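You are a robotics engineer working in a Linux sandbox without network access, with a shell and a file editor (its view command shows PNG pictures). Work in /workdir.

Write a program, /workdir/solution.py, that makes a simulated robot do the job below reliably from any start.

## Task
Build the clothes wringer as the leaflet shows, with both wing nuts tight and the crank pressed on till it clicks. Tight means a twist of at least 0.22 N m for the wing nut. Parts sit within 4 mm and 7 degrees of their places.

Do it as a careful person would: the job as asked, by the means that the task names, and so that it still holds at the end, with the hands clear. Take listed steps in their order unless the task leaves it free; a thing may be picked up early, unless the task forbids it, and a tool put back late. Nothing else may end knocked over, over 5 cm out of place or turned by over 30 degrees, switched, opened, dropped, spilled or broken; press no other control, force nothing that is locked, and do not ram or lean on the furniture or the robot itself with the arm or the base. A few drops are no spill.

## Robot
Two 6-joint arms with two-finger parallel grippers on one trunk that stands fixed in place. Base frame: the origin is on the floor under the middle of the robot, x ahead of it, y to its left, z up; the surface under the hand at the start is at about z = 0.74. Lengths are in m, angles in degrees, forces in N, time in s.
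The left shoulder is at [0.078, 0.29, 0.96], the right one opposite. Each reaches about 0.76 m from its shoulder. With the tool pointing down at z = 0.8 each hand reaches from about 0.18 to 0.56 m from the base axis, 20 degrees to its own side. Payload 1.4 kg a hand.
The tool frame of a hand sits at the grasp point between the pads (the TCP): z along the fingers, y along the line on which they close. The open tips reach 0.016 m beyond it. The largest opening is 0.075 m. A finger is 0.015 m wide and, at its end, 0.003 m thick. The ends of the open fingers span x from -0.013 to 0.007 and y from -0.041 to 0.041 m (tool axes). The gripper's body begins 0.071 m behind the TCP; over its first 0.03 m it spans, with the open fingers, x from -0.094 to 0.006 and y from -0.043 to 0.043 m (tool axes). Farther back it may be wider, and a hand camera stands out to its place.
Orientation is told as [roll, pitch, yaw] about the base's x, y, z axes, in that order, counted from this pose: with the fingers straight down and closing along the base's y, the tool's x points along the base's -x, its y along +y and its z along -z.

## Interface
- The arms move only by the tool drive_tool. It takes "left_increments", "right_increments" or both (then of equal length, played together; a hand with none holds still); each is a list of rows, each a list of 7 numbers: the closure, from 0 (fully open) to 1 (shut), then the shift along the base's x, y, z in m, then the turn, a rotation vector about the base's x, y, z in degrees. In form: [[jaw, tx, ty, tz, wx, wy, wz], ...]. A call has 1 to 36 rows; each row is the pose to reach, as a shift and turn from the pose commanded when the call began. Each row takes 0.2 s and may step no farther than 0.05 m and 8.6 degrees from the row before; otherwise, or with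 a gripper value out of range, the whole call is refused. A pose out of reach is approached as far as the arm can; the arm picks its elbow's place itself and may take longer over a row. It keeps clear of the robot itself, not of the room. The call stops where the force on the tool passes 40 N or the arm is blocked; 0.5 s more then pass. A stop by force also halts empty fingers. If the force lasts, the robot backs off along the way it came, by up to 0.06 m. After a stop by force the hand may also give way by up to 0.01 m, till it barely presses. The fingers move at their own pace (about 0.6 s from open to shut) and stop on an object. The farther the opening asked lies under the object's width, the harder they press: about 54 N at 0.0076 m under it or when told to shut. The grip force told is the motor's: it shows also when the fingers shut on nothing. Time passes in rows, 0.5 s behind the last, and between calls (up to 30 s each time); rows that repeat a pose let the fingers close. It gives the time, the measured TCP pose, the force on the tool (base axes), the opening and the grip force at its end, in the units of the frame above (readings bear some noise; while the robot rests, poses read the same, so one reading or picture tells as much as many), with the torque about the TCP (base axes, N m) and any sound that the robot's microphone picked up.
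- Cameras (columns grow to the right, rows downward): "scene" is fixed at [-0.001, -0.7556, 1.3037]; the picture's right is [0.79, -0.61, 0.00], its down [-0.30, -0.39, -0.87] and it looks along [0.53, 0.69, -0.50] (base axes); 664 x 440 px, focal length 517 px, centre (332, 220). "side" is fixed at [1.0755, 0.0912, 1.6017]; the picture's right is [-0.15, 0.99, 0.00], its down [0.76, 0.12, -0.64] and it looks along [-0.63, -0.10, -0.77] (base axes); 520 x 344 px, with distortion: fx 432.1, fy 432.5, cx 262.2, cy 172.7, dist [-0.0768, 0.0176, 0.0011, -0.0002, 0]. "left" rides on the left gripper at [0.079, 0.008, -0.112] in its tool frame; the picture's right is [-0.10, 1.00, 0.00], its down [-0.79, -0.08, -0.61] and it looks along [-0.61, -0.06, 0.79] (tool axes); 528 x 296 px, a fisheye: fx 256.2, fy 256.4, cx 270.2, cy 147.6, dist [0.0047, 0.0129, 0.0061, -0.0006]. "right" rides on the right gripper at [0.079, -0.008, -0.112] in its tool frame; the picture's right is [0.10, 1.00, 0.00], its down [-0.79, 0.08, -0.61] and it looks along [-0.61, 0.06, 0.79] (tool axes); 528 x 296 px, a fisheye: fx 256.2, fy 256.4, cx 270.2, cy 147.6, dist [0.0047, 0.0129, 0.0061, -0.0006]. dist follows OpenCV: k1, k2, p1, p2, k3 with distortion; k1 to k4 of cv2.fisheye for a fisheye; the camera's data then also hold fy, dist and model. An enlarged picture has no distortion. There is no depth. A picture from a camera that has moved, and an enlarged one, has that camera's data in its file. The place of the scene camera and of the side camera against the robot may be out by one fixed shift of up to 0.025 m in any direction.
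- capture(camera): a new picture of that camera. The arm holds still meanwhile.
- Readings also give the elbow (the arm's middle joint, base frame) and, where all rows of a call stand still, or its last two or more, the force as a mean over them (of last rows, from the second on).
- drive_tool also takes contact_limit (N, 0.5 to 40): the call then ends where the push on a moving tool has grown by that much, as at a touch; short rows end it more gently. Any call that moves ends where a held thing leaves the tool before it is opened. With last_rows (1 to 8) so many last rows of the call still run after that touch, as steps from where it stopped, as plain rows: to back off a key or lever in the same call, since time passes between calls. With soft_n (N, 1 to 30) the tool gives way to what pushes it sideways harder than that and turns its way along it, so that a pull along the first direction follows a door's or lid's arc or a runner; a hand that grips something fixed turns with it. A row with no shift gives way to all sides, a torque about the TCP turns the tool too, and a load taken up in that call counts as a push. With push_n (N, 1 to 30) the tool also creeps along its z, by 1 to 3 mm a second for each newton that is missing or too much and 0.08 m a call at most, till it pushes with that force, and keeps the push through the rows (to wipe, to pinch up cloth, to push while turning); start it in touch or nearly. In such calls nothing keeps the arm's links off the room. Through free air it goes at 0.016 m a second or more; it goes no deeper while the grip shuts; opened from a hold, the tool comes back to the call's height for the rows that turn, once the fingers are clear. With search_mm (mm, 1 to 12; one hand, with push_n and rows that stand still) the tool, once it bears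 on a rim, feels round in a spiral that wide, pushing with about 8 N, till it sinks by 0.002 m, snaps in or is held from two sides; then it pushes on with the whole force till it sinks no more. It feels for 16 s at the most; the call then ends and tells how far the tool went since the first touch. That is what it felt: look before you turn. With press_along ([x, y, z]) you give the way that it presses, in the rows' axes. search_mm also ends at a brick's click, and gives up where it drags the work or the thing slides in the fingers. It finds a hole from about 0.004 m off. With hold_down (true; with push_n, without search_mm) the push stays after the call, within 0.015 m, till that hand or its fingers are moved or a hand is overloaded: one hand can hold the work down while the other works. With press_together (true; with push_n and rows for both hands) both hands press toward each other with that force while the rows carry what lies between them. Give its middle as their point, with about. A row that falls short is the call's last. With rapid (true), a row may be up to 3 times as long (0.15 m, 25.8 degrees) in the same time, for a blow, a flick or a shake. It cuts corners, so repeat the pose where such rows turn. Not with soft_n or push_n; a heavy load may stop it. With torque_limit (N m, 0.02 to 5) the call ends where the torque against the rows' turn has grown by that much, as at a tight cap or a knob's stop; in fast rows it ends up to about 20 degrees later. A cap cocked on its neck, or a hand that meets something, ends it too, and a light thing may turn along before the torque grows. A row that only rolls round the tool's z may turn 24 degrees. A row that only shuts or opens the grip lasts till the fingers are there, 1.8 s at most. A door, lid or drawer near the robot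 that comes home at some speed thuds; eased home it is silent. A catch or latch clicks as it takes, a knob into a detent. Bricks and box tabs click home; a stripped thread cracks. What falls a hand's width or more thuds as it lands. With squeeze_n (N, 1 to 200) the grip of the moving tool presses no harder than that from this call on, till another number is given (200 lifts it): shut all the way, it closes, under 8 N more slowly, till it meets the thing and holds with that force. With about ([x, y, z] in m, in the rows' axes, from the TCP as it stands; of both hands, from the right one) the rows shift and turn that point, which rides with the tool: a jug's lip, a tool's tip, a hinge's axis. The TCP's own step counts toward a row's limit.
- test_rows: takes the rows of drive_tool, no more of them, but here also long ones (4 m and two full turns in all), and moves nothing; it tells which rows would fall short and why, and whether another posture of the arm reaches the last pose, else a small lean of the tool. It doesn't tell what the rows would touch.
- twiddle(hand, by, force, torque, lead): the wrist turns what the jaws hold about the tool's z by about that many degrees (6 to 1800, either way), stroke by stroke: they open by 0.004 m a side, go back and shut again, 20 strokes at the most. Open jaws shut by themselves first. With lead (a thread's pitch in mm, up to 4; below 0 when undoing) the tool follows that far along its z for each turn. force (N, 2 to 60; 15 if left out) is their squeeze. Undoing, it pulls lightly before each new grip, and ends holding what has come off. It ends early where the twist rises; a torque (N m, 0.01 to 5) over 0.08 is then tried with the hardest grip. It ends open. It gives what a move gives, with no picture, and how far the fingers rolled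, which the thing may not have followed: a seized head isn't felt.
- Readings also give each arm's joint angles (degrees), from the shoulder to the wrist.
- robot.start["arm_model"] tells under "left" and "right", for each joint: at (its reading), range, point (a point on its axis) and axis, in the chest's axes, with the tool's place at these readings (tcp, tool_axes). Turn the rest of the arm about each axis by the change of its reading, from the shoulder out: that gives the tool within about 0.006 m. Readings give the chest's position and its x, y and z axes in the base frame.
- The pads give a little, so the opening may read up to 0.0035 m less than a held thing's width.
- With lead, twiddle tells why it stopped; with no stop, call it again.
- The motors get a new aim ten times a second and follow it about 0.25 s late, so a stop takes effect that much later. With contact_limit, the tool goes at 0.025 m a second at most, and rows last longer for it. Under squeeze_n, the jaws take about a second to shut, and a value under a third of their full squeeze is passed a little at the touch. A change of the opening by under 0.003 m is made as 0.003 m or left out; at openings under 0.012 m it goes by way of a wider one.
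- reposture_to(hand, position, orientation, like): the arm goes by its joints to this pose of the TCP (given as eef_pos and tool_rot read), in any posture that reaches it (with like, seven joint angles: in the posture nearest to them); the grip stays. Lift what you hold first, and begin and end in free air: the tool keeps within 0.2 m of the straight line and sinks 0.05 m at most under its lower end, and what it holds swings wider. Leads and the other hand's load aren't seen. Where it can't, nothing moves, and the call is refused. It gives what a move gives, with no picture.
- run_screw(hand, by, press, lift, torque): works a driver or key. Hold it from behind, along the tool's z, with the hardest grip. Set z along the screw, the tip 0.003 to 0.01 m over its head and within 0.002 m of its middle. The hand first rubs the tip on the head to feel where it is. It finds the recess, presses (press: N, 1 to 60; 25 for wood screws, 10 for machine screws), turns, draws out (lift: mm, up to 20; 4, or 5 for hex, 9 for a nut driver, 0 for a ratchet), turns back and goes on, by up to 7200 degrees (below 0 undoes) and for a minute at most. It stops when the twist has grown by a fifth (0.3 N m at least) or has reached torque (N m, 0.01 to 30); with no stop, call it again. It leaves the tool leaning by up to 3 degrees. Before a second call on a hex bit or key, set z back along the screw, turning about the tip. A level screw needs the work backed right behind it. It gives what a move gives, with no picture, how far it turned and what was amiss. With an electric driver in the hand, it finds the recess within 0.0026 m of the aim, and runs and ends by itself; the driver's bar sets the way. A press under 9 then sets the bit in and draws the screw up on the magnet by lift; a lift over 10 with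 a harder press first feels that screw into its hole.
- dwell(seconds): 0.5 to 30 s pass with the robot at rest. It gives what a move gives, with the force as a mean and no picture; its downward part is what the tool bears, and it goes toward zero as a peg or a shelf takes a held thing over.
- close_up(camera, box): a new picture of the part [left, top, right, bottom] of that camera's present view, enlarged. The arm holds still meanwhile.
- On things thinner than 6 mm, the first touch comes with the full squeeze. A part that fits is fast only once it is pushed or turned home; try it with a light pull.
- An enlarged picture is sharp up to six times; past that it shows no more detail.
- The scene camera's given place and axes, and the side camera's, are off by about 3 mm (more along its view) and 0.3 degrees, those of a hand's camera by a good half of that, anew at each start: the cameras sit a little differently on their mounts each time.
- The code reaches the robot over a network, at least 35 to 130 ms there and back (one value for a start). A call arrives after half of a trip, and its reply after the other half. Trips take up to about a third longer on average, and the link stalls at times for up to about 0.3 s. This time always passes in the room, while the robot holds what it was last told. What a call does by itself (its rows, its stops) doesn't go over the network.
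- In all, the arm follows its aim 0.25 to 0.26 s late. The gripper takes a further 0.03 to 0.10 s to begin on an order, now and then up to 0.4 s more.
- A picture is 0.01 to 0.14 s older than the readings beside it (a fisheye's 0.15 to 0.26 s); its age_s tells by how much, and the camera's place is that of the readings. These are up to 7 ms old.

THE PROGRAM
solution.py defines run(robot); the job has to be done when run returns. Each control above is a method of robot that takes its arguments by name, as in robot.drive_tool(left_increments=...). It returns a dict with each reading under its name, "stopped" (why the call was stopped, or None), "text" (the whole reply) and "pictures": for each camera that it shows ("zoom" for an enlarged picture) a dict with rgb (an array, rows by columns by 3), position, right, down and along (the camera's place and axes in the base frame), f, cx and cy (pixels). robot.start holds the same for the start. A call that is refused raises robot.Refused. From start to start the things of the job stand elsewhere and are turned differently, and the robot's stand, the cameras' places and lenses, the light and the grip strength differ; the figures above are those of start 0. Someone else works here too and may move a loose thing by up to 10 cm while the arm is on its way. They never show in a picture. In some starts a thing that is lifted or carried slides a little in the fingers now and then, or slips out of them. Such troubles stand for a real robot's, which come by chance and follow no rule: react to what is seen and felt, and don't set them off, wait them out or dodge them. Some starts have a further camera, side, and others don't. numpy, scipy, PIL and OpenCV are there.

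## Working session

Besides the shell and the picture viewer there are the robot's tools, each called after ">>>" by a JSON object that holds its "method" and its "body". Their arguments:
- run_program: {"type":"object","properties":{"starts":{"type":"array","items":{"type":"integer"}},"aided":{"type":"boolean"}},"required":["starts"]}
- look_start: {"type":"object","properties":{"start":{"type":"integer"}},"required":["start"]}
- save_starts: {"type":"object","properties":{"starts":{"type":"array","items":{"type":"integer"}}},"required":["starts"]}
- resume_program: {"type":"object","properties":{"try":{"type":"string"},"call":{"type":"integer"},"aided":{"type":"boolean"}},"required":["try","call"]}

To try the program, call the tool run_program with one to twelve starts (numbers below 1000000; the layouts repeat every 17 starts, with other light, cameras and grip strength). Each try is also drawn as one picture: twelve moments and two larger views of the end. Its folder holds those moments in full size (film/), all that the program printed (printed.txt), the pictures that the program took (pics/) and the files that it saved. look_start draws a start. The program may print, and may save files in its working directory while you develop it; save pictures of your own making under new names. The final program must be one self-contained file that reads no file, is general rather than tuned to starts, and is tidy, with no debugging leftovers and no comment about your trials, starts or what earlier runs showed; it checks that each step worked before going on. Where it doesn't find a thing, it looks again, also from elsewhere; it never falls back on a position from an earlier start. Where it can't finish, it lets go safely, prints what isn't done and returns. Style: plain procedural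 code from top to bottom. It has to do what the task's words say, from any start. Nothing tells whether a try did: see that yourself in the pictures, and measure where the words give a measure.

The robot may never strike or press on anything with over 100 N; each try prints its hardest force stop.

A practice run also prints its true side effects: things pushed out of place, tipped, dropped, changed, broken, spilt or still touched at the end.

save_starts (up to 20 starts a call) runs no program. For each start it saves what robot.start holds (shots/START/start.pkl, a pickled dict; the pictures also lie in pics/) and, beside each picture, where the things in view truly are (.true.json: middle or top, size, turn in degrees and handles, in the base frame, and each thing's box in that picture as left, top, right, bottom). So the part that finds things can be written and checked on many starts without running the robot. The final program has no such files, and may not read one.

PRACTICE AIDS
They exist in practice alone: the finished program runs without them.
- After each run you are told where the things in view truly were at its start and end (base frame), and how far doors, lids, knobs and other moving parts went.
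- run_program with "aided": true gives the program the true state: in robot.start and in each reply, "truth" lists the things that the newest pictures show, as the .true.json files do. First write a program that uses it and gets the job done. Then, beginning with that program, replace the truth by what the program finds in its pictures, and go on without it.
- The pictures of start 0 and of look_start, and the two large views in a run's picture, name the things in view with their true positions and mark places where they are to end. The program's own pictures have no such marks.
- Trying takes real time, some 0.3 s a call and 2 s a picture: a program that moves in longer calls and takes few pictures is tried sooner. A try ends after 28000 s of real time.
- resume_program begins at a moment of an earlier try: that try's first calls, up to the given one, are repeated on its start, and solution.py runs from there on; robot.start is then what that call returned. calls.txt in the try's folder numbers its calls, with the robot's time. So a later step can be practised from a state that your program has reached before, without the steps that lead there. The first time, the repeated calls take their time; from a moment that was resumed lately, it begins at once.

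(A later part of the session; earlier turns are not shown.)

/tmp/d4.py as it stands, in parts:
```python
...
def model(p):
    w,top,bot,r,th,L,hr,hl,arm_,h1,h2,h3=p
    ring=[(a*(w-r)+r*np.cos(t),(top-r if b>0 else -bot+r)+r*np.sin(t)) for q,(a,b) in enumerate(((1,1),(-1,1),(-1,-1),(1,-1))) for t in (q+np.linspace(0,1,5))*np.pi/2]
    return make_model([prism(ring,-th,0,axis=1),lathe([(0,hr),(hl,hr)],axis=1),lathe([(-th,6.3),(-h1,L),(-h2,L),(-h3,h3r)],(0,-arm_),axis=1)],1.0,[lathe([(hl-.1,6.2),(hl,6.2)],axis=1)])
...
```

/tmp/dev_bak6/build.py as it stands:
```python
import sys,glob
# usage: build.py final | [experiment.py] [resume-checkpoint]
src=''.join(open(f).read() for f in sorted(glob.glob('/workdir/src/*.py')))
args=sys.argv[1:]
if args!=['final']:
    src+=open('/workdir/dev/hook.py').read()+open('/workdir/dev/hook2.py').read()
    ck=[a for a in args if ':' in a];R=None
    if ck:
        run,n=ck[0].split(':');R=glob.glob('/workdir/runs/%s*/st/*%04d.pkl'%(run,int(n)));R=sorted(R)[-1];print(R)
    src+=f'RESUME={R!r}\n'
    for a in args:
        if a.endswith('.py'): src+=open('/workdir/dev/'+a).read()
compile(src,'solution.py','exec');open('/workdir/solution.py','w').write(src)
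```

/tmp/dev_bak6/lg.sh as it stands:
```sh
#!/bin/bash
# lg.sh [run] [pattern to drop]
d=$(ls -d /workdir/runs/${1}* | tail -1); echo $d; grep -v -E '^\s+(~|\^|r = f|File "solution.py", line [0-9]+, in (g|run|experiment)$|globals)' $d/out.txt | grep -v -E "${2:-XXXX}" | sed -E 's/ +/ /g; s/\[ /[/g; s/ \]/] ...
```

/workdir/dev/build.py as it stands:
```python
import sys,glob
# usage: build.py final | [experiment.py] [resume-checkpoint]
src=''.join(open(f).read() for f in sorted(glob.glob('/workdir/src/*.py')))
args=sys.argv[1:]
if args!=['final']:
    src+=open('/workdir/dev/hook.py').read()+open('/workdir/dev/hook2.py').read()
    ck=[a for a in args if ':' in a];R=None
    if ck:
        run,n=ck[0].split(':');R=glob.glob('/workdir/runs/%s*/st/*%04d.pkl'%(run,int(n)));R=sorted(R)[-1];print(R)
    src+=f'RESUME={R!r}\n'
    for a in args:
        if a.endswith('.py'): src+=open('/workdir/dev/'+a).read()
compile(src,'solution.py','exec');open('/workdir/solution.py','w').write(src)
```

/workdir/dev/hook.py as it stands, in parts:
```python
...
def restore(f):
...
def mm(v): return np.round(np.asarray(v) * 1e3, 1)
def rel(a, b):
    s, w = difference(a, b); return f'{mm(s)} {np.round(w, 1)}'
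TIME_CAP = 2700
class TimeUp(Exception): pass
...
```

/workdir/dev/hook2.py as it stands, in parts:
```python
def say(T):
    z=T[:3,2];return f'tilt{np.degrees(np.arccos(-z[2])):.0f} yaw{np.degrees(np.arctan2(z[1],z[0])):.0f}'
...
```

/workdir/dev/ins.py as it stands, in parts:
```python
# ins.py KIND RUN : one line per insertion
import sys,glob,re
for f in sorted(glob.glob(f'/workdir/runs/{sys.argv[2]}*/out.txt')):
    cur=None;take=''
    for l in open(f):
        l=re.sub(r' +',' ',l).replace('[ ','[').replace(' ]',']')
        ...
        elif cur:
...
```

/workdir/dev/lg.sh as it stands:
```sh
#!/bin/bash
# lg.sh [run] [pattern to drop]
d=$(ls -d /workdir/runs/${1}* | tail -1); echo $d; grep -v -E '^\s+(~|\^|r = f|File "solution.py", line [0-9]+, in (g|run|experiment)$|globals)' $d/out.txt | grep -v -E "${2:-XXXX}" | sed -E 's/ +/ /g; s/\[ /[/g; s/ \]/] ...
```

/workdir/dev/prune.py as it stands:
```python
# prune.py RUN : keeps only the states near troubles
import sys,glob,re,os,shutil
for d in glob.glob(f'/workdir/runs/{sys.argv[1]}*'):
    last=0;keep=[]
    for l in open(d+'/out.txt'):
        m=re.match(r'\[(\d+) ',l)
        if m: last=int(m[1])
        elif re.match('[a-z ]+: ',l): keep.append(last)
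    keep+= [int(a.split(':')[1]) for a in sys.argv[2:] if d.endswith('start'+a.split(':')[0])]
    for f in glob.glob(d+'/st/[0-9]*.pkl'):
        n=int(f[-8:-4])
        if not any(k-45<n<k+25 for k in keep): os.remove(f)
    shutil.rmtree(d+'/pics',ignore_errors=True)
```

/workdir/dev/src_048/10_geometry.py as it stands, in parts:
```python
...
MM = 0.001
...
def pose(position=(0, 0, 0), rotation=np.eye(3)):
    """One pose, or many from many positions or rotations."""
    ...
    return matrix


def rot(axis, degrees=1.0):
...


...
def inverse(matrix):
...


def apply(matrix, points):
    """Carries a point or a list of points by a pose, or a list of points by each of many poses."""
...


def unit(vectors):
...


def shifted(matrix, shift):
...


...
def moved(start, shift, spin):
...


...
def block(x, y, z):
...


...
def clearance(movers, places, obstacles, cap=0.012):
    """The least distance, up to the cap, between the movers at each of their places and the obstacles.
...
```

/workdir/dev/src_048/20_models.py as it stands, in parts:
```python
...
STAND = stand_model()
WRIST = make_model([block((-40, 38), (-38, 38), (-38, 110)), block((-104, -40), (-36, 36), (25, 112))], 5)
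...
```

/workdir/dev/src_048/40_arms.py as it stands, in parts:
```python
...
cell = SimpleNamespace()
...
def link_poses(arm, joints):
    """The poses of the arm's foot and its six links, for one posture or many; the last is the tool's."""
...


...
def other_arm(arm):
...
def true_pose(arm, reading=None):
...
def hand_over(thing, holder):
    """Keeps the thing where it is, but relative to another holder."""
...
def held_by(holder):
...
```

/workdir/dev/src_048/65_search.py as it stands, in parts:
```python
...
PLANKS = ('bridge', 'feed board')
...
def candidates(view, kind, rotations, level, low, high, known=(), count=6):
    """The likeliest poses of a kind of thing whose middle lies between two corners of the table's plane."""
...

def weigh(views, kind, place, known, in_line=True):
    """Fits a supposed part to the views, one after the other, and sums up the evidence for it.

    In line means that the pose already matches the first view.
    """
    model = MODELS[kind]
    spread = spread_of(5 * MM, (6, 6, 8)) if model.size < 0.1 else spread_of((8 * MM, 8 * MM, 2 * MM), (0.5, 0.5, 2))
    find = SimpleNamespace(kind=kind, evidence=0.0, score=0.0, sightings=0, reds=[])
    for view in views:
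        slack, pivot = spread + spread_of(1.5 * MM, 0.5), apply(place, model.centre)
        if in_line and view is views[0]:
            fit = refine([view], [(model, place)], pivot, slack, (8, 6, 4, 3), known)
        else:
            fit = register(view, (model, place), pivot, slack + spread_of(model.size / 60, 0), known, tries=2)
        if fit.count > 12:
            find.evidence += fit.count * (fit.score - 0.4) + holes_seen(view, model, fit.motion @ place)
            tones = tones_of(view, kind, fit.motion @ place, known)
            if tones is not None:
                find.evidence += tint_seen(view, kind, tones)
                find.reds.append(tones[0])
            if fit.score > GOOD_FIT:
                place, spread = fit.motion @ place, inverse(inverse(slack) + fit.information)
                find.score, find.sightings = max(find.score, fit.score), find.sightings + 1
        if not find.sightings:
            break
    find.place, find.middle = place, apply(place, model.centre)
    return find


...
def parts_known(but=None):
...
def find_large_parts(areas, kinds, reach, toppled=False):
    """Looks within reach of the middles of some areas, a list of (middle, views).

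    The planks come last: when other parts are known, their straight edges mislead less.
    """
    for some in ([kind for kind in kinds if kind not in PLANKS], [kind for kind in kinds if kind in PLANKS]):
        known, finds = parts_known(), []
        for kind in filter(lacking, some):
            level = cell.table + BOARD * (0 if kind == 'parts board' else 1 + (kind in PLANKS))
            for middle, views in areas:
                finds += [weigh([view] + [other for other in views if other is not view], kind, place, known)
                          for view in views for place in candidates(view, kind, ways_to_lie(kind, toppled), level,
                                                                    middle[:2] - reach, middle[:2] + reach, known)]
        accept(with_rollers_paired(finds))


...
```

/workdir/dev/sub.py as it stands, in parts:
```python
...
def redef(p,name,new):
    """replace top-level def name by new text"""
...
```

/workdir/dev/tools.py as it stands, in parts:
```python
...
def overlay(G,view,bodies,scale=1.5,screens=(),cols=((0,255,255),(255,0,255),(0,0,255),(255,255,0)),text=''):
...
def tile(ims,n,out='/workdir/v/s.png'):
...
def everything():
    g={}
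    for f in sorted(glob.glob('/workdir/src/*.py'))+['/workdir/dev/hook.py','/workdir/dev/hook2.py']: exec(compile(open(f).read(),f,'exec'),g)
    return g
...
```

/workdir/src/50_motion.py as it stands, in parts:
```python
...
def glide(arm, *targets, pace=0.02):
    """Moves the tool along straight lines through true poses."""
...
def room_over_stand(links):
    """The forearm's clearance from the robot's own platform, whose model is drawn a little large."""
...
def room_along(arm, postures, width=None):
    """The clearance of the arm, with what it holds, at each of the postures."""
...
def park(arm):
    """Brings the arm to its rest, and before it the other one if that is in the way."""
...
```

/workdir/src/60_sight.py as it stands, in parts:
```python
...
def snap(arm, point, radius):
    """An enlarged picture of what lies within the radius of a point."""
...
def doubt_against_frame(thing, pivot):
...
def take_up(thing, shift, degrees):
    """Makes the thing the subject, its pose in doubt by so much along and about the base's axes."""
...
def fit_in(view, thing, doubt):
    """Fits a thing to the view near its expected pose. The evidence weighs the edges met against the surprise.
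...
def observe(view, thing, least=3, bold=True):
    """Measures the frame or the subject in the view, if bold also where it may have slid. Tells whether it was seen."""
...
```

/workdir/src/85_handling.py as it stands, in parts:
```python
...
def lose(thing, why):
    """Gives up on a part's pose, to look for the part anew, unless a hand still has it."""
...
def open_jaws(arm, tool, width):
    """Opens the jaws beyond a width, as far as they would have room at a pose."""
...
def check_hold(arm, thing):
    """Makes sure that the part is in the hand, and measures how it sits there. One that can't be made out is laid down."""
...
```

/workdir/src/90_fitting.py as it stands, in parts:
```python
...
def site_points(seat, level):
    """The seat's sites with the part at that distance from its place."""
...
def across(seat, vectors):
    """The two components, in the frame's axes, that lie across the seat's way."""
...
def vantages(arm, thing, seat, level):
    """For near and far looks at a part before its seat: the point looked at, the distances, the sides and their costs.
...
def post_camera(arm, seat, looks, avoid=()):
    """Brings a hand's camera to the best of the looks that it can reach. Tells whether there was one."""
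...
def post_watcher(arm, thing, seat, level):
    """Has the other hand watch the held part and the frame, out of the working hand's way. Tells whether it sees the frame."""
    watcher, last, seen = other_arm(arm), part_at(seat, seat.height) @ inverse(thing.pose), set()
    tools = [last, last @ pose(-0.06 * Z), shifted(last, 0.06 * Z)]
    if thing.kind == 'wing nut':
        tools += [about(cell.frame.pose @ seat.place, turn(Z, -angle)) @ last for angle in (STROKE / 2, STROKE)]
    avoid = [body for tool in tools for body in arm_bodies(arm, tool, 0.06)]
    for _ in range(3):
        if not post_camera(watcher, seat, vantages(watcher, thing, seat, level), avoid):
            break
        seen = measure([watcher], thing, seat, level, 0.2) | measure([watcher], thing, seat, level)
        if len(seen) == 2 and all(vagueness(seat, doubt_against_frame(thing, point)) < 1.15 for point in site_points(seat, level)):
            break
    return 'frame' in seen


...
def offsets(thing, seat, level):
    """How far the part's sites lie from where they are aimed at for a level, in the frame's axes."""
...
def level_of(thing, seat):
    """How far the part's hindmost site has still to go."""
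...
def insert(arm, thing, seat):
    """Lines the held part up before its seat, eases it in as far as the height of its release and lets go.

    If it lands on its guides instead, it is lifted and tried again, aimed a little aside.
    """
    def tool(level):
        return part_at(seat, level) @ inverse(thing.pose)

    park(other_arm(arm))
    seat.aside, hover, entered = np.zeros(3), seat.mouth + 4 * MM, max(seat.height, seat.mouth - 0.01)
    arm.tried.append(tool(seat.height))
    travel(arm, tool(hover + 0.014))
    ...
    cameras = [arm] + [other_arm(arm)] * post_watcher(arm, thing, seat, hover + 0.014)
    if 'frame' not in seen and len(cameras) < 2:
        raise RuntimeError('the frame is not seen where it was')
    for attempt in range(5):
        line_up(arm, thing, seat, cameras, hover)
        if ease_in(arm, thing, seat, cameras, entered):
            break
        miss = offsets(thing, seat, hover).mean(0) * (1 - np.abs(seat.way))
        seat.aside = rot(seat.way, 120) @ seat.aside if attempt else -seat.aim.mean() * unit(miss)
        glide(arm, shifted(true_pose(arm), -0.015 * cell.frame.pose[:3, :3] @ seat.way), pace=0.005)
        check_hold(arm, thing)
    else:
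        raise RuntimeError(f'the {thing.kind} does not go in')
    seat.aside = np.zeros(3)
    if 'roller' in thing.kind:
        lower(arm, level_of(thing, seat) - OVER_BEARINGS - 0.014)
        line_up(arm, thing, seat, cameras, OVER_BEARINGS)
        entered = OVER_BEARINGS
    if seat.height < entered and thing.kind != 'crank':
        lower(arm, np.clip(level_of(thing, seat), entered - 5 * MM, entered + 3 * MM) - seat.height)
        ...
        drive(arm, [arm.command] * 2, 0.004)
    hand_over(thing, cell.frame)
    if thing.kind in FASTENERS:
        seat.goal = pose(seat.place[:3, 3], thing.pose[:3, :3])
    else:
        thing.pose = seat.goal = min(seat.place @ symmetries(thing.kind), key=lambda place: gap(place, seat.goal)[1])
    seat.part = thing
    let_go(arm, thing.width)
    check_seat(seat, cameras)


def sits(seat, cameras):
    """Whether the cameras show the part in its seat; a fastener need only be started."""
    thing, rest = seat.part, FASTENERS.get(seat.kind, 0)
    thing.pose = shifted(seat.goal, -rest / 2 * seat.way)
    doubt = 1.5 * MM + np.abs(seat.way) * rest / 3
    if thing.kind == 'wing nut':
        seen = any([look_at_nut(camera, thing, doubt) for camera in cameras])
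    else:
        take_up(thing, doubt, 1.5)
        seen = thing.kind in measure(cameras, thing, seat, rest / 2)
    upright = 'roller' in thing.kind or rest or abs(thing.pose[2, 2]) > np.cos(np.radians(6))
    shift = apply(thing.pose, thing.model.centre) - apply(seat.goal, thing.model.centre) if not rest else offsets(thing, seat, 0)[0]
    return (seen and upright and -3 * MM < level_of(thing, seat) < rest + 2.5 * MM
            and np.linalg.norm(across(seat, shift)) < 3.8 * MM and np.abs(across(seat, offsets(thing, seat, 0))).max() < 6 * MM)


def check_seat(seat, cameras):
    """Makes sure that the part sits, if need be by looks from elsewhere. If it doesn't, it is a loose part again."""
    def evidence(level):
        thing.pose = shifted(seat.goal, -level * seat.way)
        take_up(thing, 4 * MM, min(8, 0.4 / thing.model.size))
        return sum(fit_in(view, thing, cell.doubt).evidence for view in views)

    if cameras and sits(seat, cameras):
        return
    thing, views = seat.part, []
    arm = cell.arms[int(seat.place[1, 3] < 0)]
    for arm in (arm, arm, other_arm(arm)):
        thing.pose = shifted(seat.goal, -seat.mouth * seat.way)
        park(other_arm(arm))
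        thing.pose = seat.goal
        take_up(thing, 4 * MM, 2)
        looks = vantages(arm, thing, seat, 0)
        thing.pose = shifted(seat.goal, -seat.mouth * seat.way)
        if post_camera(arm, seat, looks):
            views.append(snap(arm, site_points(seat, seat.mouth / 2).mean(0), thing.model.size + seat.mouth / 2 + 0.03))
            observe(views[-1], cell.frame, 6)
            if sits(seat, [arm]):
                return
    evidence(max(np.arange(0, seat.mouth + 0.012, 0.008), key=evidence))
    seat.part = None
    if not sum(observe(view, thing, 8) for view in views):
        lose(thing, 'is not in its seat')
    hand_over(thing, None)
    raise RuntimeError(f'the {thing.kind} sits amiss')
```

```bash
cd /workdir && cat > /tmp/e2.py <<'EOF'
import sys; sys.path.insert(0,'/workdir/dev'); from sub import *
sub('90',("""    for _ in range(3):
        if not post_camera(watcher""","""    for enough in (1.3, 1.8, np.inf):
        if not post_camera(watcher"""),("doubt_against_frame(thing, point)) < 1.15 for","doubt_against_frame(thing, point)) < enough for"),
("""        seat.aside = rot(seat.way, 120) @ seat.aside if attempt else -seat.aim.mean() * unit(miss)
        glide(arm, shifted(true_pose(arm), -0.015 * cell.frame.pose[:3, :3] @ seat.way), pace=0.005)
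        check_hold(arm, thing)
""","""        if thing.kind != 'drip pan':
            seat.aside = rot(seat.way, 120) @ seat.aside if attempt else -seat.aim.mean() * unit(miss)
        glide(arm, shifted(true_pose(arm), -0.015 * cell.frame.pose[:3, :3] @ seat.way), pace=0.005)
        check_hold(arm, thing)
        if attempt % 2 == (thing.kind not in PLANKS):
            cameras = [arm] + [other_arm(arm)] * post_watcher(arm, thing, seat, level_of(thing, seat))
"""),
("    If it lands on its guides instead, it is lifted and tried again, aimed a little aside.","    If it lands on its guides instead, it is lifted and tried again, aimed a little aside and watched from elsewhere."),
("""and np.linalg.norm(across(seat, shift)) < 3.8 * MM and np.abs(across(seat, offsets(thing, seat, 0))).max() < 6 * MM)""",
"""and np.linalg.norm(across(seat, shift)) < (3 if thing.kind == 'drip pan' else 3.8) * MM
            and np.abs(across(seat, offsets(thing, seat, 0))).max() < 6 * MM)"""))
EOF
python3 /tmp/e2.py; cat dev/tools.py | head -50; ls runs/048_start65/st | tr '\n' ' ' | tail -c 900; dev/lg.sh 048_start65 | awk -F'[][ ]' '$2>=1052 && $2<=1080' | cut -c1-130
```

```text
import sys,os,json,glob,pickle,time
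def load(*names):
    g={}
    for n in names: exec(compile(open(glob.glob(f'/workdir/src/{n}*.py')[0]).read(),n,'exec'),g)
    return g
import numpy as np,cv2
def pic(run,n):
    f=glob.glob('/workdir/runs/%03d_*/pics/%03d_*.png'%(run,n))[0]
    d=json.load(open(f[:-3]+'json'));d['rgb']=cv2.imread(f)[:,:,::-1].copy();return d
def overlay(G,view,bodies,scale=1.5,screens=(),cols=((0,255,255),(255,0,255),(0,0,255),(255,255,0)),text=''):
    im=cv2.resize(view.rgb[:,:,::-1],None,fx=scale,fy=scale,interpolation=cv2.INTER_CUBIC)
    for k,(m,p) in enumerate(bodies):
        i=G['visible_edges'](view,m,p,list(screens)+[b for j,b in enumerate(bodies) if j!=k],most=3000)
        px=(G['project'](view,G['apply'](p,m.points[i]))+.5)*scale-.5
        for u,v in px: cv2.circle(im,(int(u*16),int(v*16)),12,cols[k%len(cols)],-1,cv2.LINE_AA,4)
    cv2.putText(im,text,(3,14),0,.5,(0,255,0),1)
    return im
def tile(ims,n,out='/workdir/v/s.png'):
    H=max(i.shape[0] for i in ims);W=max(i.shape[1] for i in ims)
    ims=[cv2.copyMakeBorder(i,0,H-i.shape[0],0,W-i.shape[1],0) for i in ims]
    while len(ims)%n: ims.append(np.zeros_like(ims[0]))
    cv2.imwrite(out,np.vstack([np.hstack(ims[i:i+n]) for i in range(0,len(ims),n)]))
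def truth(s):
    T={}
    for f in glob.glob(f'/workdir/shots/{s}/pics/*.true.json'):
        for t in json.load(open(f))['things']: T[(t['name'],tuple(t['centre']))]=t
    return list(T.values())
def everything():
    g={}
    for f in sorted(glob.glob('/workdir/src/*.py'))+['/workdir/dev/hook.py','/workdir/dev/hook2.py']: exec(compile(open(f).read(),f,'exec'),g)
    return g
def rundir(r): return sorted(glob.glob('/workdir/runs/%s*'%r))[-1]
pkl 0444.pkl 0445.pkl 0447.pkl 0448.pkl 0450.pkl 0451.pkl 0453.pkl 0454.pkl 0458.pkl 0459.pkl 0463.pkl 0465.pkl 0467.pkl 0476.pkl 0479.pkl 0481.pkl 0485.pkl 0487.pkl 0489.pkl 0493.pkl 1029.pkl 1031.pkl 1032.pkl 1034.pkl 1035.pkl 1039.pkl 1040.pkl 1042.pkl 1044.pkl 1045.pkl 1047.pkl 1048.pkl 1050.pkl 1051.pkl 1055.pkl 1056.pkl 1061.pkl 1062.pkl 1063.pkl 1066.pkl 1067.pkl 1068.pkl 1072.pkl 1073.pkl 1077.pkl 1082.pkl 1084.pkl 1086.pkl 1091.pkl 1095.pkl 1097.pkl 1099.pkl 1101.pkl 1103.pkl 1105.pkl 1108.pkl 1110.pkl 1112.pkl 1114.pkl 1117.pkl 1119.pkl 1121.pkl 1123.pkl 1126.pkl 1128.pkl 1130.pkl 1132.pkl 1135.pkl 1137.pkl 1139.pkl 1141.pkl 1145.pkl 1149.pkl 1150.pkl 1152.pkl 1153.pkl 1157.pkl 1158.pkl 1159.pkl 1163.pkl ck0049.pkl ck0088.pkl ck0122.pkl ck0157.pkl ck0196.pkl ck0231.pkl ck0283.pkl ck0318.pkl ck0348.pkl ck0395.pkl ck0428.pkl ck0459.pkl ck0520.pkl ck0695.pkl ck0900.pkl ck0977.pkl [1055 2082s] fit l frame 0.36 n23 x27 e-10 [-3.9 -6.8 -1.7] [-0.1 -0.1 -0.3]
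[1055 2082s] fit l feed board 0.38 n110 x65 e-26 [9.1 12.2 10.1] [-0.7 -4.7 0.7]
[1055 2082s] fit l feed board 0.26 n13 x5 e-4 BOLD [1.3 9.2 -22.7] [4.2 4.5 -0.6]
[1056 2082s] fit r frame 0.81 n105 x1 e40 [0. -0.1 -1.] [-0. 0.2 -0.4]
[1056 2082s] fit r feed board 0.57 n163 x26 e17 [7.5 1. 6.8] [-0.3 0.1 -0.4]
[1056 2082s] fit r feed board 0.72 n148 x10 e42 BOLD [12.6 10.2 10.8] [-1.1 -0.3 -0.4]
[1056 2082s] M lr L0 [-44.5 8. 108.7] [-0.1 -0.3 -0.4] v [2.2 2.2] F 
[1056 2082s] sits False [[12.9, 8.0, 11.4], [11.0, 8.0, 12.0]]
[1060 2101s] post l True [-202.1 148.5 345.5]
[1061 2101s] fit l frame 0.67 n67 x10 e13 [-2.4 -5.1 0.1] [0.1 0. 0.4]
[1062 2101s] fit l frame 0.76 n162 x2 e54 [0.3 0.1 1.2] [0.7 -0.3 -0.2]
[1062 2101s] fit l feed board 0.52 n187 x81 e-8 [-1.5 10.5 -6.] [1.6 4.5 -0.6]
[1062 2101s] fit l feed board 0.67 n192 x32 e37 BOLD [-31.4 9.3 4.8] [4.4 -6.5 1.4]
[1063 2101s] fit l frame 0.45 n154 x0 e4 [0.1 0.2 -0.5] [0. 0.3 -0.5]
[1063 2101s] fit l frame 0.49 n161 x4 e11 BOLD [-1.5 3.5 3.4] [0. -0.3 -2.1]
[1063 2101s] fit l feed board 0.42 n185 x6 e-2 [1.5 2.9 -0.] [-0.3 -0.1 0.]
[1063 2101s] fit l feed board 0.55 n138 x41 e4 BOLD [0.5 35.2 -1.] [-2.2 -6. -1.]
[1063 2101s] M l L0 [-83.8 10.3 93.9] [4. -6.2 1.5] v [0.9 1.8] F 
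[1063 2101s] sits False [[-31.0, 10.0, 5.6], [-23.6, 10.7, -11.8]]
[1065 2112s] post l True [-188.4 244.5 259.5]
[1066 2112s] fit l frame 0.62 n47 x4 e8 [-1.4 -1.7 -3.] [0.2 -0.2 0.4]
[1067 2112s] fit l frame 0.72 n90 x5 e25 [-1.9 -0. 1.6] [-0.3 0.9 -0.2]
[1067 2112s] fit l feed board 0.44 n50 x9 e-2 [-2.8 -5.2 -0.2] [-0.6 0.5 -0.3]
[1067 2112s] fit l feed board 0.42 n58 x1 e-1 BOLD [-1.5 2. -0.1] [1.8 1. 1.3]
[1068 2112s] fit l frame 0.69 n147 x3 e38 [0.5 1.3 -0.6] [-0.1 0.1 -0.8]
[1068 2112s] fit l feed board 0.33 n230 x29 e-30 [-0.7 6.8 -9.1] [0.8 0.2 0.6]
[1068 2112s] fit l feed board 0.56 n223 x22 e23 BOLD [15.1 16.6 10.1] [0.8 -6.4 0.3]
[1068 2112s] M l L0 [-40.7 14.6 108.8] [0.9 -6.4 0.6] v [2.6 2.4] F 
[1068 2112s] sits False [[14.4, 14.6, 13.6], [17.1, 14.7, 10.0]]
[1071 2127s] post r True [-205.9 -140. 343.]
[1072 2127s] fit r frame 0.72 n51 x8 e12 [2.9 -4.2 -2.] [0.1 -0. 0.1]
[1073 2127s] fit r frame 0.71 n143 x2 e40 [0.1 -1.2 -0.8] [0.3 0. 0.]
[1073 2127s] fit r feed board 0.44 n204 x68 e-20 [12.2 0.5 7.6] [-0.7 2.9 -1.]
[1073 2127s] fit r feed board 0.51 n163 x33 e4 BOLD [25.8 -4.9 12.9] [-0.8 9.6 -1.]
[1073 2127s] M r UNSEEN L0 [-56.5 0. 97.] [0. -0. 0.] v [3.6 3.6] F 
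[1073 2127s] sits False [[0.0, 0.0, 0.0], [0.0, 0.0, 0.0]]
[1073 2127s] fit l feed board 0.53 n152 x36 e5 [18.7 12.1 12.7] [0.7 1.8 -1.1]
[1073 2127s] fit l feed board 0.64 n96 x32 e11 [21.8 3.4 9.3] [2. 2.8 1.2]
[1073 2127s] fit r feed board 0.72 n182 x28 e45 [10.1 3.5 19.1] [0.9 3.1 0.3]
[1073 2127s] fit l feed board 0.55 n155 x27 e11 [13. 11.9 12.6] [-0.5 4.8 -1.9]
[1073 2127s] fit l feed board 0.63 n97 x37 e8 [22.1 13.8 1.] [3.1 2.1 2.3]
[1073 2127s] fit r feed board 0.68 n171 x13 e39 [11.6 0.6 8.9] [-0.1 2.5 -0.4]
[1073 2127s] fit l feed board 0.60 n176 x21 e24 [11.7 12. 6.4] [0.5 6.1 -1.1]
[1073 2127s] fit l feed board 0.57 n140 x28 e12 [16.5 12.6 -4.9] [4.4 0. 5.5]
[1073 2127s] fit r feed board 0.64 n189 x18 e35 [12. 2.3 2.1] [-4.4 6. -4.4]
[1073 2127s] fit l feed board 0.61 n195 x22 e30 [6. 11.2 6.2] [3.1 9.6 1.3]
[1073 2127s] fit l feed board 0.68 n156 x10 e37 [9.2 5.9 -8.3] [0.1 -2.8 -0.4]
[1073 2127s] fit r feed board 0.57 n146 x33 e12 [20.3 4.1 8.6] [-4.6 -0.7 -0.6]
[1073 2127s] fit l feed board 0.61 n195 x22 e30 [6. 11.2 6.2] [3.1 9.6 1.3]
[1073 2127s] fit l feed board 0.68 n156 x10 e37 [9.2 5.9 -8.3] [0.1 -2.8 -0.4]
[1073 2127s] fit r feed board 0.57 n146 x33 e12 [20.3 4.1 8.6] [-4.6 -0.7 -0.6]
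[1073 2127s] fit l feed board 0.61 n195 x22 e30 [6. 11.2 6.2] [3.1 9.6 1.3]
[1073 2127s] fit l feed board 0.67 n178 x9 e41 BOLD [16. 10.4 -10.1] [1.5 0.3 0.4]
[1073 2127s] fit l feed board 0.74 n140 x36 e33 [2.4 4.4 -3.4] [-1.5 2.8 0.6]
[1073 2127s] fit l feed board 0.79 n143 x6 e50 BOLD [-1.4 7.7 0.4] [-1.4 4.9 0.8]
[1073 2127s] fit r feed board 0.74 n169 x40 e41 [2.8 -11.4 -6.9] [-0.2 2.6 -0.5]
[1073 2127s] fit r feed board 0.82 n196 x16 e73 BOLD [-13.5 -12. 19.6] [-0.5 1.7 -0.9]
[1073 2127s] RECOVER
[1077 2140s] fit l frame 0.67 n63 x5 e14 [-1.2 -3.7 -1.2] [-0.1 0.1 -0.2]
[1078 2144s] TAKE r feed board [-61.6 3.9 142.7] w10 tilt78 yaw22 [-10. -80. 5.]
```

```bash
cd /workdir && cat > dev/t21.py <<'EOF'
import sys;sys.path.insert(0,'/workdir/dev')
from tools import *
g=everything();globals().update(g)
views=[]
for n in (1061,1066,1072):
    d=restore(f'runs/048_start65/st/{n}.pkl');v=d['views'][0]
    if n==1061: seat=[s for s in cell.seats if s.kind=='feed board'][1]
    observe(v,cell.frame,6)
    v.rel=inverse(cell.frame.pose)@v.pose;v.fp=cell.frame.pose;views.append(v)
for v in views: v.pose=cell.frame.pose@v.rel
seat=[s for s in cell.seats if s.kind=='feed board'][1];thing=seat.part
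known=parts_known(but=thing)
t=time.time()
mid=apply(cell.frame.pose,seat.place[:3,3])
rots=[cell.frame.pose[:3,:3]@rot(Z,a)@rot(X,b)@rot(Y,c) for a in (-4,0,4) for b in (-3,0,3) for c in (0,18,-18,36,-36,55,-55)]
finds=[weigh([v]+[o for o in views if o is not v],thing.kind,p,known) for v in views for lev in (0,.012) for p in candidates(v,thing.kind,rots,mid[2]+lev,mid[:2]-.05,mid[:2]+.05,known,4)]
print(time.time()-t)
finds.sort(key=lambda f:-f.evidence)
for f in finds[:8]: print(round(f.evidence),round(f.score,2),f.sightings,rel(inverse(cell.frame.pose)@f.place,seat.place))
tile([overlay(g,v,[(thing.model,finds[0].place)],1,known) for v in views],3)
EOF
python3 dev/t21.py
```

```text
11.493361473083496
171 0.85 3 [ 3.2  6.4 11.3] [ 0.4 34.4 -0.3]
130 0.85 3 [6.1 3.9 6.9] [-0.  33.9 -0.8]
-27 0.0 0 [22.5 21.5  0.1] [-0. -0.  4.]
-36 0.66 3 [11.5  3.8 16.9] [ 0.5  0.7 -0.1]
-55 0.61 3 [11.1 -5.3 17.3] [-2.4  1.3 -2. ]
-65 0.66 3 [-4.3 -3.   8.6] [ 0.1 57.4 -0.8]
-68 0.69 3 [-8.4 40.4 13.8] [ 2.7 57.3  3. ]
-68 0.0 0 [-10.    5.9  18.9] [-1.9 55.   3.7]
```

View /workdir/v/s.png

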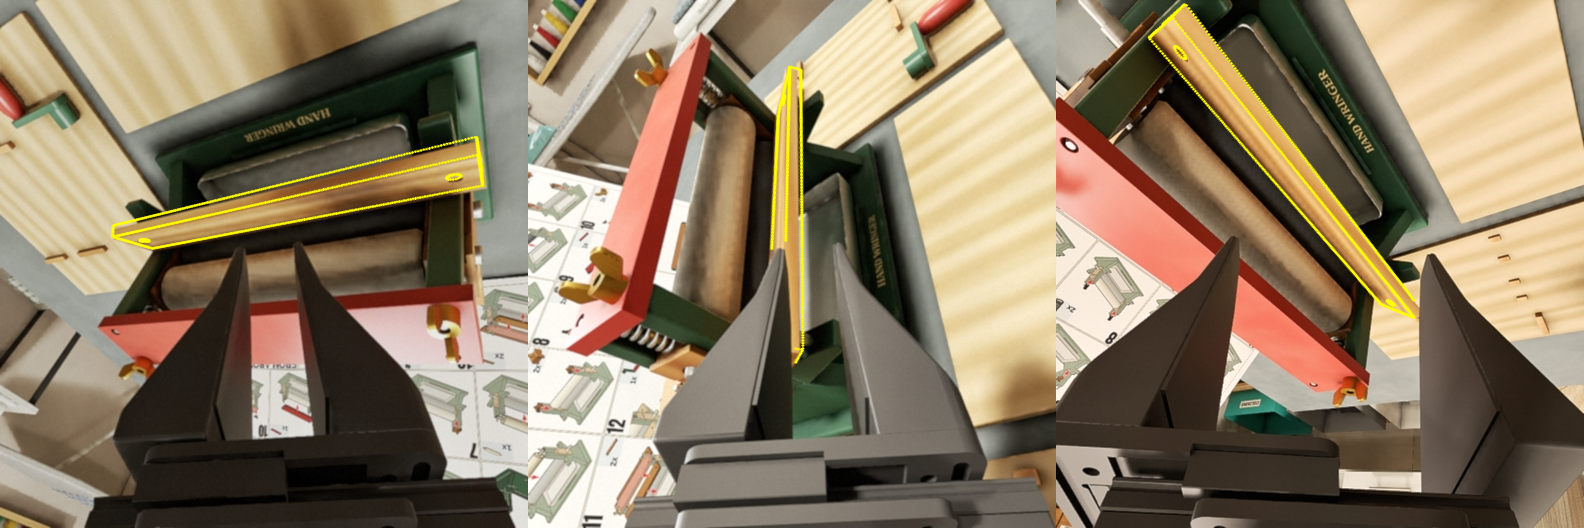

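```bash
cd /workdir && cat > /tmp/e3.py <<'EOF'
import sys; sys.path.insert(0,'/workdir/dev'); from sub import *
redef('90','check_seat','''def find_stray(thing, seat, views):
    """Gives a part the pose in which it has stuck in its guides, or in which a plank has come to lie by its pins."""
    def evidence(level):
        thing.pose = shifted(seat.goal, -level * seat.way)
        take_up(thing, 4 * MM, min(8, 0.4 / thing.model.size))
        return sum(fit_in(view, thing, cell.doubt).evidence for view in views)

    if thing.kind not in PLANKS:
        evidence(max(np.arange(0, seat.mouth + 0.012, 0.008), key=evidence))
        return
    known, middle = parts_known(but=thing), apply(cell.frame.pose, seat.place[:3, 3])
    rotations = [cell.frame.pose[:3, :3] @ rot(Z, yaw) @ rot(X, tilt) @ rot(Y, lean)
                 for yaw, tilt, lean in block((-4, 0, 4), (-3, 0, 3), range(-54, 55, 18))]
    finds = [weigh(led_by(view, views), thing.kind, place, known) for view in views for level in middle[2] + np.array([0, 0.012])
             for place in candidates(view, thing.kind, rotations, level, middle[:2] - 0.05, middle[:2] + 0.05, known, 4)]
    best = max(finds, key=lambda find: find.evidence, default=None)
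    if best is None or best.evidence < 30:
        seat.part = None
        lose(thing, 'is not in its seat')
    thing.pose = inverse(cell.frame.pose) @ best.place
    take_up(thing, MM, 1)


def check_seat(seat, cameras):
    """Makes sure that the part sits, if need be by looks from elsewhere. If it doesn't, it is a loose part again."""
    if cameras and sits(seat, cameras):
        return
    thing, views = seat.part, []
    arm = cell.arms[int(seat.place[1, 3] < 0)]
    for arm in (arm, arm, other_arm(arm)):
        thing.pose = shifted(seat.goal, -seat.mouth * seat.way)
        park(other_arm(arm))
        thing.pose = seat.goal
        take_up(thing, 4 * MM, 2)
        looks = vantages(arm, thing, seat, 0)
        thing.pose = shifted(seat.goal, -seat.mouth * seat.way)
        if post_camera(arm, seat, looks):
            views.append(snap(arm, site_points(seat, seat.mouth / 2).mean(0), thing.model.size + seat.mouth / 2 + 0.03))
            observe(views[-1], cell.frame, 6)
            if sits(seat, [arm]):
                return
    find_stray(thing, seat, views)
    seat.part = None
    if not sum(observe(view, thing, 8) for view in views):
        lose(thing, 'is not in its seat')
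    hand_over(thing, None)
    raise RuntimeError(f'the {thing.kind} sits amiss')
''')
sub('90',("""    best = max(finds, key=lambda find: find.evidence, default=None)
    if best is None or best.evidence < 30:
        seat.part = None
        lose(thing, 'is not in its seat')
    thing.pose = inverse(cell.frame.pose) @ best.place
    take_up(thing, MM, 1)
""","""    best = max(finds, key=lambda find: find.evidence)
    thing.pose = inverse(cell.frame.pose) @ best.place
    take_up(thing, MM, 1)
    return best.evidence > 30
"""),("""        evidence(max(np.arange(0, seat.mouth + 0.012, 0.008), key=evidence))
        return
""","""        evidence(max(np.arange(0, seat.mouth + 0.012, 0.008), key=evidence))
        return True
"""),("""    find_stray(thing, seat, views)
    seat.part = None
    if not sum(observe(view, thing, 8) for view in views):
""","""    seat.part = None
    if not (views and find_stray(thing, seat, views) and sum(observe(view, thing, 8) for view in views)):
"""),('''has come to lie by its pins."""''','''has come to lie by its pins.

    Tells whether there is such a pose.
    """'''))
sub('65',("weigh([view] + [other for other in views if other is not view], kind, place, known)\n                          for view in views for place","weigh(led_by(view, views), kind, place, known)\n                          for view in views for place"),
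("weigh([view] + [other for other in views if other is not view], kind, place, known)","weigh(led_by(view, views), kind, place, known)"),
("def weigh(views,","def led_by(view, views):\n    return [view] + [other for other in views if other is not view]\n\n\ndef weigh(views,"))
EOF
python3 /tmp/e3.py; grep -n "other is not view" src/*.py; for s in 64 65 73 77 59; do grep "CK" runs/048_start$s/out.txt | tail -5 | cut -c1-40 | tr '\n' ' '; echo; done; cat dev/fake2.py
```

```text
src/65_search.py:149:    return [view] + [other for other in views if other is not view]
[422 752s] == CK spring wall 2174 cpu 34 [463 809s] == CK bridge wall 2321 cpu 36 [655 1205s] == CK wing nut wall 3134 cpu [856 1614s] == CK wing nut wall 3853 cpu [924 1726s] == CK feed board wall 4102 c 
[459 893s] == CK spring wall 2381 cpu 35 [520 987s] == CK bridge wall 2551 cpu 37 [695 1366s] == CK wing nut wall 3254 cpu [900 1794s] == CK wing nut wall 4036 cpu [977 1938s] == CK feed board wall 4420 c 
[716 1321s] == CK wing nut wall 3239 cpu [905 1713s] == CK wing nut wall 3996 cpu [961 1796s] == CK feed board wall 4165 c [1012 1884s] == CK feed board wall 4311  [1133 2090s] == CK crank wall 4678 cpu 6 
[695 1273s] == CK wing nut wall 3193 cpu [928 1748s] == CK wing nut wall 4005 cpu [980 1828s] == CK feed board wall 4177 c [1041 1924s] == CK feed board wall 4341  [1140 2103s] == CK crank wall 4675 cpu 6 
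[717 1352s] == CK wing nut wall 3404 cpu [952 1813s] == CK wing nut wall 4289 cpu [1022 1931s] == CK feed board wall 4532  [1090 2048s] == CK feed board wall 4739  [1202 2230s] == CK crank wall 5043 cpu 6 
import sys;sys.path.insert(0,'/workdir/dev')
from fake import *
restore(sys.argv[1]);g['fresh_seats']()
for seat in cell.seats[:int(sys.argv[2])]:
    if seat.part is None: g['fill'](seat)
```

```bash
cd /workdir && export OMP_NUM_THREADS=1 OPENBLAS_NUM_THREADS=1; show(){ grep -v -E " M | settle|took|ended|sits|push|==" $1 | cut -c1-130 | sed -E 's/ +/ /g; s/\[ /[/g'; }
(python3 -u dev/fake2.py runs/048_start65/st/ck0900.pkl 16 > /tmp/a.txt 2>&1; python3 -u dev/fake2.py runs/048_start73/st/ck0905.pkl 16 > /tmp/c.txt 2>&1) & (python3 -u dev/fake2.py runs/048_start64/st/ck0856.pkl 16 > /tmp/b.txt 2>&1; python3 -u dev/fake2.py runs/048_start77/st/ck0928.pkl 16 > /tmp/d.txt 2>&1); wait; for f in a b c d; do echo "-- $f"; show /tmp/$f.txt; done; python3 dev/ins.py "feed board" 048 | cut -c1-170
```

```text
-- a
[1 4s] TAKE l feed board [2.7 380.9 23.2] w46 tilt50 yaw1 [0. -30. 7.]
[11 16s] PASS [296.5 -100. 887.6] [0. 45. 0.] tilt63 yaw-121
[13 23s] TAKE r feed board [-163. -190.4 150.5] w10 tilt76 yaw76 [-17. -131. 5.]
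[26 44s] INSERT r feed board [56.5 0. 97. ] h9 tilt90 yaw78
[29 55s] post l True [30.8 206.1 375. ]
[32 58s] post l True [95.1 272.2 289.5]
[36 62s] post l True [39.3 146.5 490.3]
[50 80s] TAKE r feed board [-100.2 -419.9 22.5] w46 tilt20 yaw0 [0. -30. 7.]
[60 94s] PASS [298.2 3.1 1007.6] [46.7 -26.96 112.74] tilt48 yaw93
[62 98s] TAKE l feed board [-148.5 -92.3 270.6] w10 tilt46 yaw-46 [-10. 40. 5.]
[75 119s] INSERT l feed board [-56.5 0. 97. ] h7 tilt78 yaw18
[79 129s] post r True [-154.1 -232.1 428.4]
[83 134s] post r True [-188.3 -309.7 324.4]
[87 138s] post r True [-150.9 -73.6 425.9]
-- b
[0 0s] TAKE r feed board [-64.1 -429.7 21.2] w46 tilt50 yaw1 [0. 0. 7.]
[10 13s] PASS [296.5 100. 886.5] [68.88 -0. 166.3 ] tilt63 yaw121
[12 19s] TAKE l feed board [-198.4 139.1 150.7] w10 tilt76 yaw-76 [-13. -131. 5.]
[25 40s] INSERT l feed board [56.5 0. 97. ] h9 tilt90 yaw-69
[28 51s] post r True [51.8 -208.6 375.8]
[32 55s] post r True [49.9 -313.7 196.4]
[36 60s] post r True [-141.5 -325.3 210.4]
[50 76s] TAKE l feed board [-59. 375.9 27.4] w46 tilt30 yaw1 [0. -60. 7.]
[60 89s] PASS [296.9 -1.8 886.5] [-11.78 43.95 28.43] tilt52 yaw-111
[62 95s] TAKE r feed board [-200.6 38.8 150.6] w10 tilt46 yaw16 [-10. 40. 5.]
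[75 116s] INSERT r feed board [-56.5 0. 97. ] h1 tilt90 yaw-9
[79 126s] post l True [-155.4 182.3 375.6]
[83 130s] post l True [-171.7 33.5 426.3]
[87 135s] post l True [-219.7 295.6 324.8]
-- c
[1 4s] TAKE l feed board [-44.3 374.9 25. ] w46 tilt50 yaw1 [0. -30. 7.]
[11 16s] PASS [380. 100. 1006.3] [0. 0. 0.] tilt50 yaw-90
[13 21s] TAKE r feed board [-67.2 83. 270.8] w10 tilt90 yaw70 [-17. -131. 5.]
[26 43s] INSERT r feed board [56.5 0. 97. ] h9 tilt90 yaw73
[29 53s] post l True [121.8 198.9 376.1]
[33 58s] post l True [75.2 310.3 196.3]
[37 64s] post l True [-114.8 341.6 210.4]
[51 80s] TAKE r feed board [-72.8 -426.3 19.9] w46 tilt20 yaw2 [0. -30. 7.]
[61 95s] PASS [298.2 3.1 1007.7] [46.7 -26.96 112.74] tilt48 yaw93
[63 99s] TAKE l feed board [-152.9 -12.2 269.8] w10 tilt46 yaw-46 [-10. 40. 5.]
[76 120s] INSERT l feed board [-56.5 0. 97. ] h4 tilt84 yaw13
[80 130s] post r True [-169.3 -173.4 375. ]
[84 134s] post r True [-164. -53.7 426.7]
[88 137s] post r True [-164. -53.7 426.6]
-- d
[0 0s] TAKE r feed board [-67.6 -429.1 18. ] w46 tilt20 yaw-180 [0. 0. 7.]
[10 14s] PASS [300. -100. 1007.2] [0. 0. 0.] tilt20 yaw90
[12 18s] TAKE l feed board [-149.4 -56.4 270.2] w10 tilt90 yaw-80 [13. 131. 5.]
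[25 38s] INSERT l feed board [56.5 0. 97. ] h9 tilt90 yaw-80
[28 48s] post r True [54.8 -208.7 376.2]
[32 52s] post r True [54.5 -313.7 196.3]
[36 57s] post r True [-136. -328.6 210.7]
[50 72s] TAKE l feed board [-52.5 376.7 23.4] w46 tilt20 yaw-1 [0. -60. 7.]
[60 88s] PASS [298.2 -3.1 1008.7] [-23.51 40.73 56.77] tilt48 yaw-93
[62 92s] TAKE r feed board [-149.8 45.2 270.4] w10 tilt48 yaw33 [10. 0. 5.]
[75 114s] INSERT r feed board [-56.5 0. 97. ] h4 tilt84 yaw-20
[79 123s] post l True [-157.9 180.4 375.5]
[83 126s] post l True [-127. 267.8 290. ]
[87 130s] post l True [-157.4 180.2 374.7]
54 l  [56.5 0. 97.] h9 tilt90 yaw-60 | w10 [13. -131. 5.] s3 r0 p1 [56.1 0.9 105.1] [-0.1 0.1 -0.1] [0.4 0.4] True 
54 r  [-56.5 0. 97.] h1 tilt93 yaw-12 | w10 [10. 40. 5.] s3 r2 p1 [-54.9 -2.1 101.6] [0.3 -0.2 -0.4] [0.9 0.8] False
55 l  [56.5 0. 97.] h9 tilt88 yaw-68 | w10 [17. -131. 5.] s2 r0 p1 [55.8 1. 106.3] [0.2 5.4 0.] [0.4 0.4] True 
55 r  [-56.5 0. 97.] h1 tilt89 yaw-19 | w10 [-10. 40. 5.] s2 r0 p1 [-56.3 0.3 100.8] [0.1 -0.1 0.] [0.5 0.5] True 
57 r  [56.5 0. 97.] h9 tilt92 yaw62 | w10 [-17. 131. 5.] s4 r1 p1 [57.5 1.1 105.5] [0.2 -5.8 0.1] [0.5 0.6] True 
57 r  [-56.5 0. 97.] h1 tilt89 yaw-19 | w10 [-10. 40. 5.] s5 r0 p1 [-56.2 -0. 100.6] [0. 0. -0.1] [0.5 0.5] True 
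58 l  [56.5 0. 97.] h9 tilt90 yaw-60 | w10 [13. -131. 5.] s2 r0 p1 [56.6 0.2 106.5] [0.3 -0. 0.1] [0.4 0.4] True 
58 r  [-56.5 0. 97.] h1 tilt89 yaw-11 | w10 [10. 40. 5.] s1 r1 p1 [-55.6 0.9 103.2] [0.5 -0.2 0.2] [0.6 0.6] True 
59 r  [56.5 0. 97.] h9 tilt90 yaw70 | w10 [-17. -131. 5.] s6 r1 p1 [57.3 0.2 104.7] [-0.3 0.5 -0.] [1.2 0.8] True 
59 l  [-56.5 0. 97.] h1 tilt91 yaw20 | w10 [10. 40. 5.] s1 r1 p1 [-56. -1.1 101.3] [0. 0. 0.] [0.5 0.5] True 
62 l  [56.5 0. 97.] h9 tilt90 yaw-66 | w10 [-13. -131. 5.] s2 r0 p1 [56.7 0.1 105.2] [-0.2 -0. -0.2] [0.6 1.4] True 
62 r  [-56.5 0. 97.] h1 tilt89 yaw-9 | w10 [10. 40. 5.] s3 r0 p1 [-56.1 0.9 102.4] [0.1 -0.2 0.] [0.6 0.5] True 
64 l  [56.5 0. 97.] h9 tilt87 yaw-59 | w10 [13. -131. 5.] s3 r1 p1 [55.3 0.2 106.7] [-0.2 5.9 0.1] [0.4 0.4] True 
64 r  [-56.5 0. 97.] h1 tilt90 yaw-9 | w10 [-10. 40. 5.] s3 r0 p1 [-56.7 -0.2 101.1] [0.1 0.2 0.2] [0.5 0.5] feed 
65 r  [56.5 0. 97.] h9 tilt90 yaw78 | w10 [13. -131. 5.] s6 r2 p2 [53.7 -0.7 105.6] [0. -0.2 0.5] [2.5 0.4] True 
65 l  [-56.5 0. 97.] h9 tilt79 yaw12 | w10 [-10. 40. 5.] s5 r2 p1 [-54.1 -2. 107.7] [-0.1 11.8 -0.1] [1.4 1.4] False
67 r  [56.5 0. 97.] h9 tilt90 yaw61 | w10 [-13. -131. 5.] s5 r1 p1 [56.2 0.7 107.2] [0.1 -0.2 0.5] [0.5 0.5] True 
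67 l  [-56.5 0. 97.] h1 tilt91 yaw20 | w10 [10. 40. 5.] s1 r0 p1 [-54.8 -0.1 101.1] [-0.7 -0.2 -0.] [0.8 1.1] True 
68 r  [56.5 0. 97.] h9 tilt90 yaw60 | w10 [-13. -131. 5.] s2 r1 p1 [55. 0.2 102.7] [-0.3 -0.1 0.1] [0.5 0.5] True 
68 l  [-56.5 0. 97.] h1 tilt92 yaw11 | w10 [10. 40. 5.] s2 r0 p1 [-55.9 -0.2 102.] [-0.2 -0. 0.] [0.8 1.2] True 
73 r  [56.5 0. 97.] h9 tilt90 yaw73 | w10 [-17. -131. 5.] s3 r0 p1 [56.4 0.4 106.] [-0.1 -0.2 0.] [0.5 0.4] True 
73 l  [-56.5 0. 97.] h9 tilt81 yaw13 | w10 [-10. 40. 5.] s2 r0 p1 [-56.1 0.9 105.1] [-0.1 11.6 0.1] [1. 1.] True 
77 r  [56.5 0. 97.] h9 tilt86 yaw60 | w10 [-13. -131. 5.] s2 r0 p1 [56.5 0.3 105.8] [-0. 5.4 0.] [0.4 0.4] True 
77 l  [-56.5 0. 97.] h9 tilt80 yaw12 | w10 [-10. 0. 5.] s3 r0 p1 [-56.4 0.2 106.7] [0.1 11.8 0.1] [0.5 0.5] True 
```

```bash
cd /workdir && export OMP_NUM_THREADS=1 OPENBLAS_NUM_THREADS=1; cat > dev/t22.py <<'EOF'
import sys;sys.path.insert(0,'/workdir/dev')
from fake import *
restore('runs/048_start64/st/0976.pkl');g['fresh_seats']()
arm=cell.arms[1];thing=held_by(arm)[0];seat=cell.seats[15]
hand_over(thing,cell.frame);thing.pose=seat.goal
def show(t):
    L=link_poses(arm,arm.joints);print(t,np.round(arm.joints),mm(true_pose(arm)[:3,3]),say(true_pose(arm)),'room',mm(room_along(arm,[arm.joints])),'stand',mm(room_over_stand([l[None] for l in L])),mm(clearance([(WRIST,np.eye(4))],L[4][None],[(STAND,np.eye(4))],.03)))
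show('before');open_jaws(arm,true_pose(arm),.01);print(arm.width);g['draw_back'](arm);show('after')
g['park'](arm);show('parked')
print('--- 65')
restore('runs/048_start65/st/1077.pkl');g['fresh_seats']()
seat=cell.seats[15];thing=[t for t in held_by(None) if t.kind=='feed board'][0]
thing.pose=cell.frame.pose@moved(seat.place,np.array([3.2,6.4,11.3])*MM,np.array([.4,34.4,-.3]));seat.part=None;seat.done=False
g['fill'](seat)
print('--- pan')
for s in (59,65,67):
    restore(sorted(glob.glob(f'runs/048_start{s}/st/ck*'))[1]);g['fresh_seats']()
    seat=cell.seats[0];thing=seat.part;thing.pose=moved(seat.place,np.array([0,3.5,2])*MM,np.array([1,0,0]));hand_over(thing,None);seat.part=None;seat.done=False
    g['fill'](seat)
EOF
python3 dev/t22.py 2>&1 | grep -v -E " M | settle|took|ended|sits|push|==| post " | cut -c1-150 | sed -E 's/ +/ /g; s/\[ /[/g'
```

```text
before [59. 63. 96. -69. -66. -91.] [432.3 0.2 844. ] tilt90 yaw-8 room [-2.3] stand [13.7] [15.3]
0.032
after [64. 45. 100. -13. -66. -51.] [384.9 7.1 843.2] tilt75 yaw-8 room [15.3] stand [25.] [15.3]
parked [-31. -13. 86. 88. 3. -6.] [270.6 -418.9 1050. ] tilt20 yaw-25 room [25.] stand [25.] [30.]
--- 65
[4 11s] TAKE r feed board [-50.5 6.4 112.4] w10 tilt56 yaw-11 [10. 0. 5.]
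[14 23s] INSERT r feed board [-56.5 0. 97. ] h4 tilt84 yaw-9
--- pan
[37 53s] TAKE l drip pan [-0. 3.3 25.5] w1 tilt9 yaw-90 [-49.6 60. 16. ]
[47 66s] INSERT l drip pan [0. 0. 12.5] h1 tilt10 yaw-90
[67 96s] TAKE l drip pan [0. 3.3 25.5] w1 tilt1 yaw91 [49.6 0. 16. ]
[77 107s] INSERT l drip pan [0. 0. 12.5] h1 tilt0 yaw-160
[98 148s] TAKE l drip pan [-0. 3.3 25.5] w1 tilt19 yaw-90 [-49.6 -40. 16. ]
[108 163s] INSERT l drip pan [0. 0. 12.5] h1 tilt20 yaw-90
```

```bash
cd /workdir && sed -i 's/^TIME_CAP = 2700/TIME_CAP = 3000/' dev/hook.py && python3 dev/build.py && python3 -m pyflakes solution.py 2>/dev/null | head; rm -rf dev/src_049; cp -r src dev/src_049
python3 dev/prune.py 048; du -sh /workdir
```

```text
1.3G	/workdir
```

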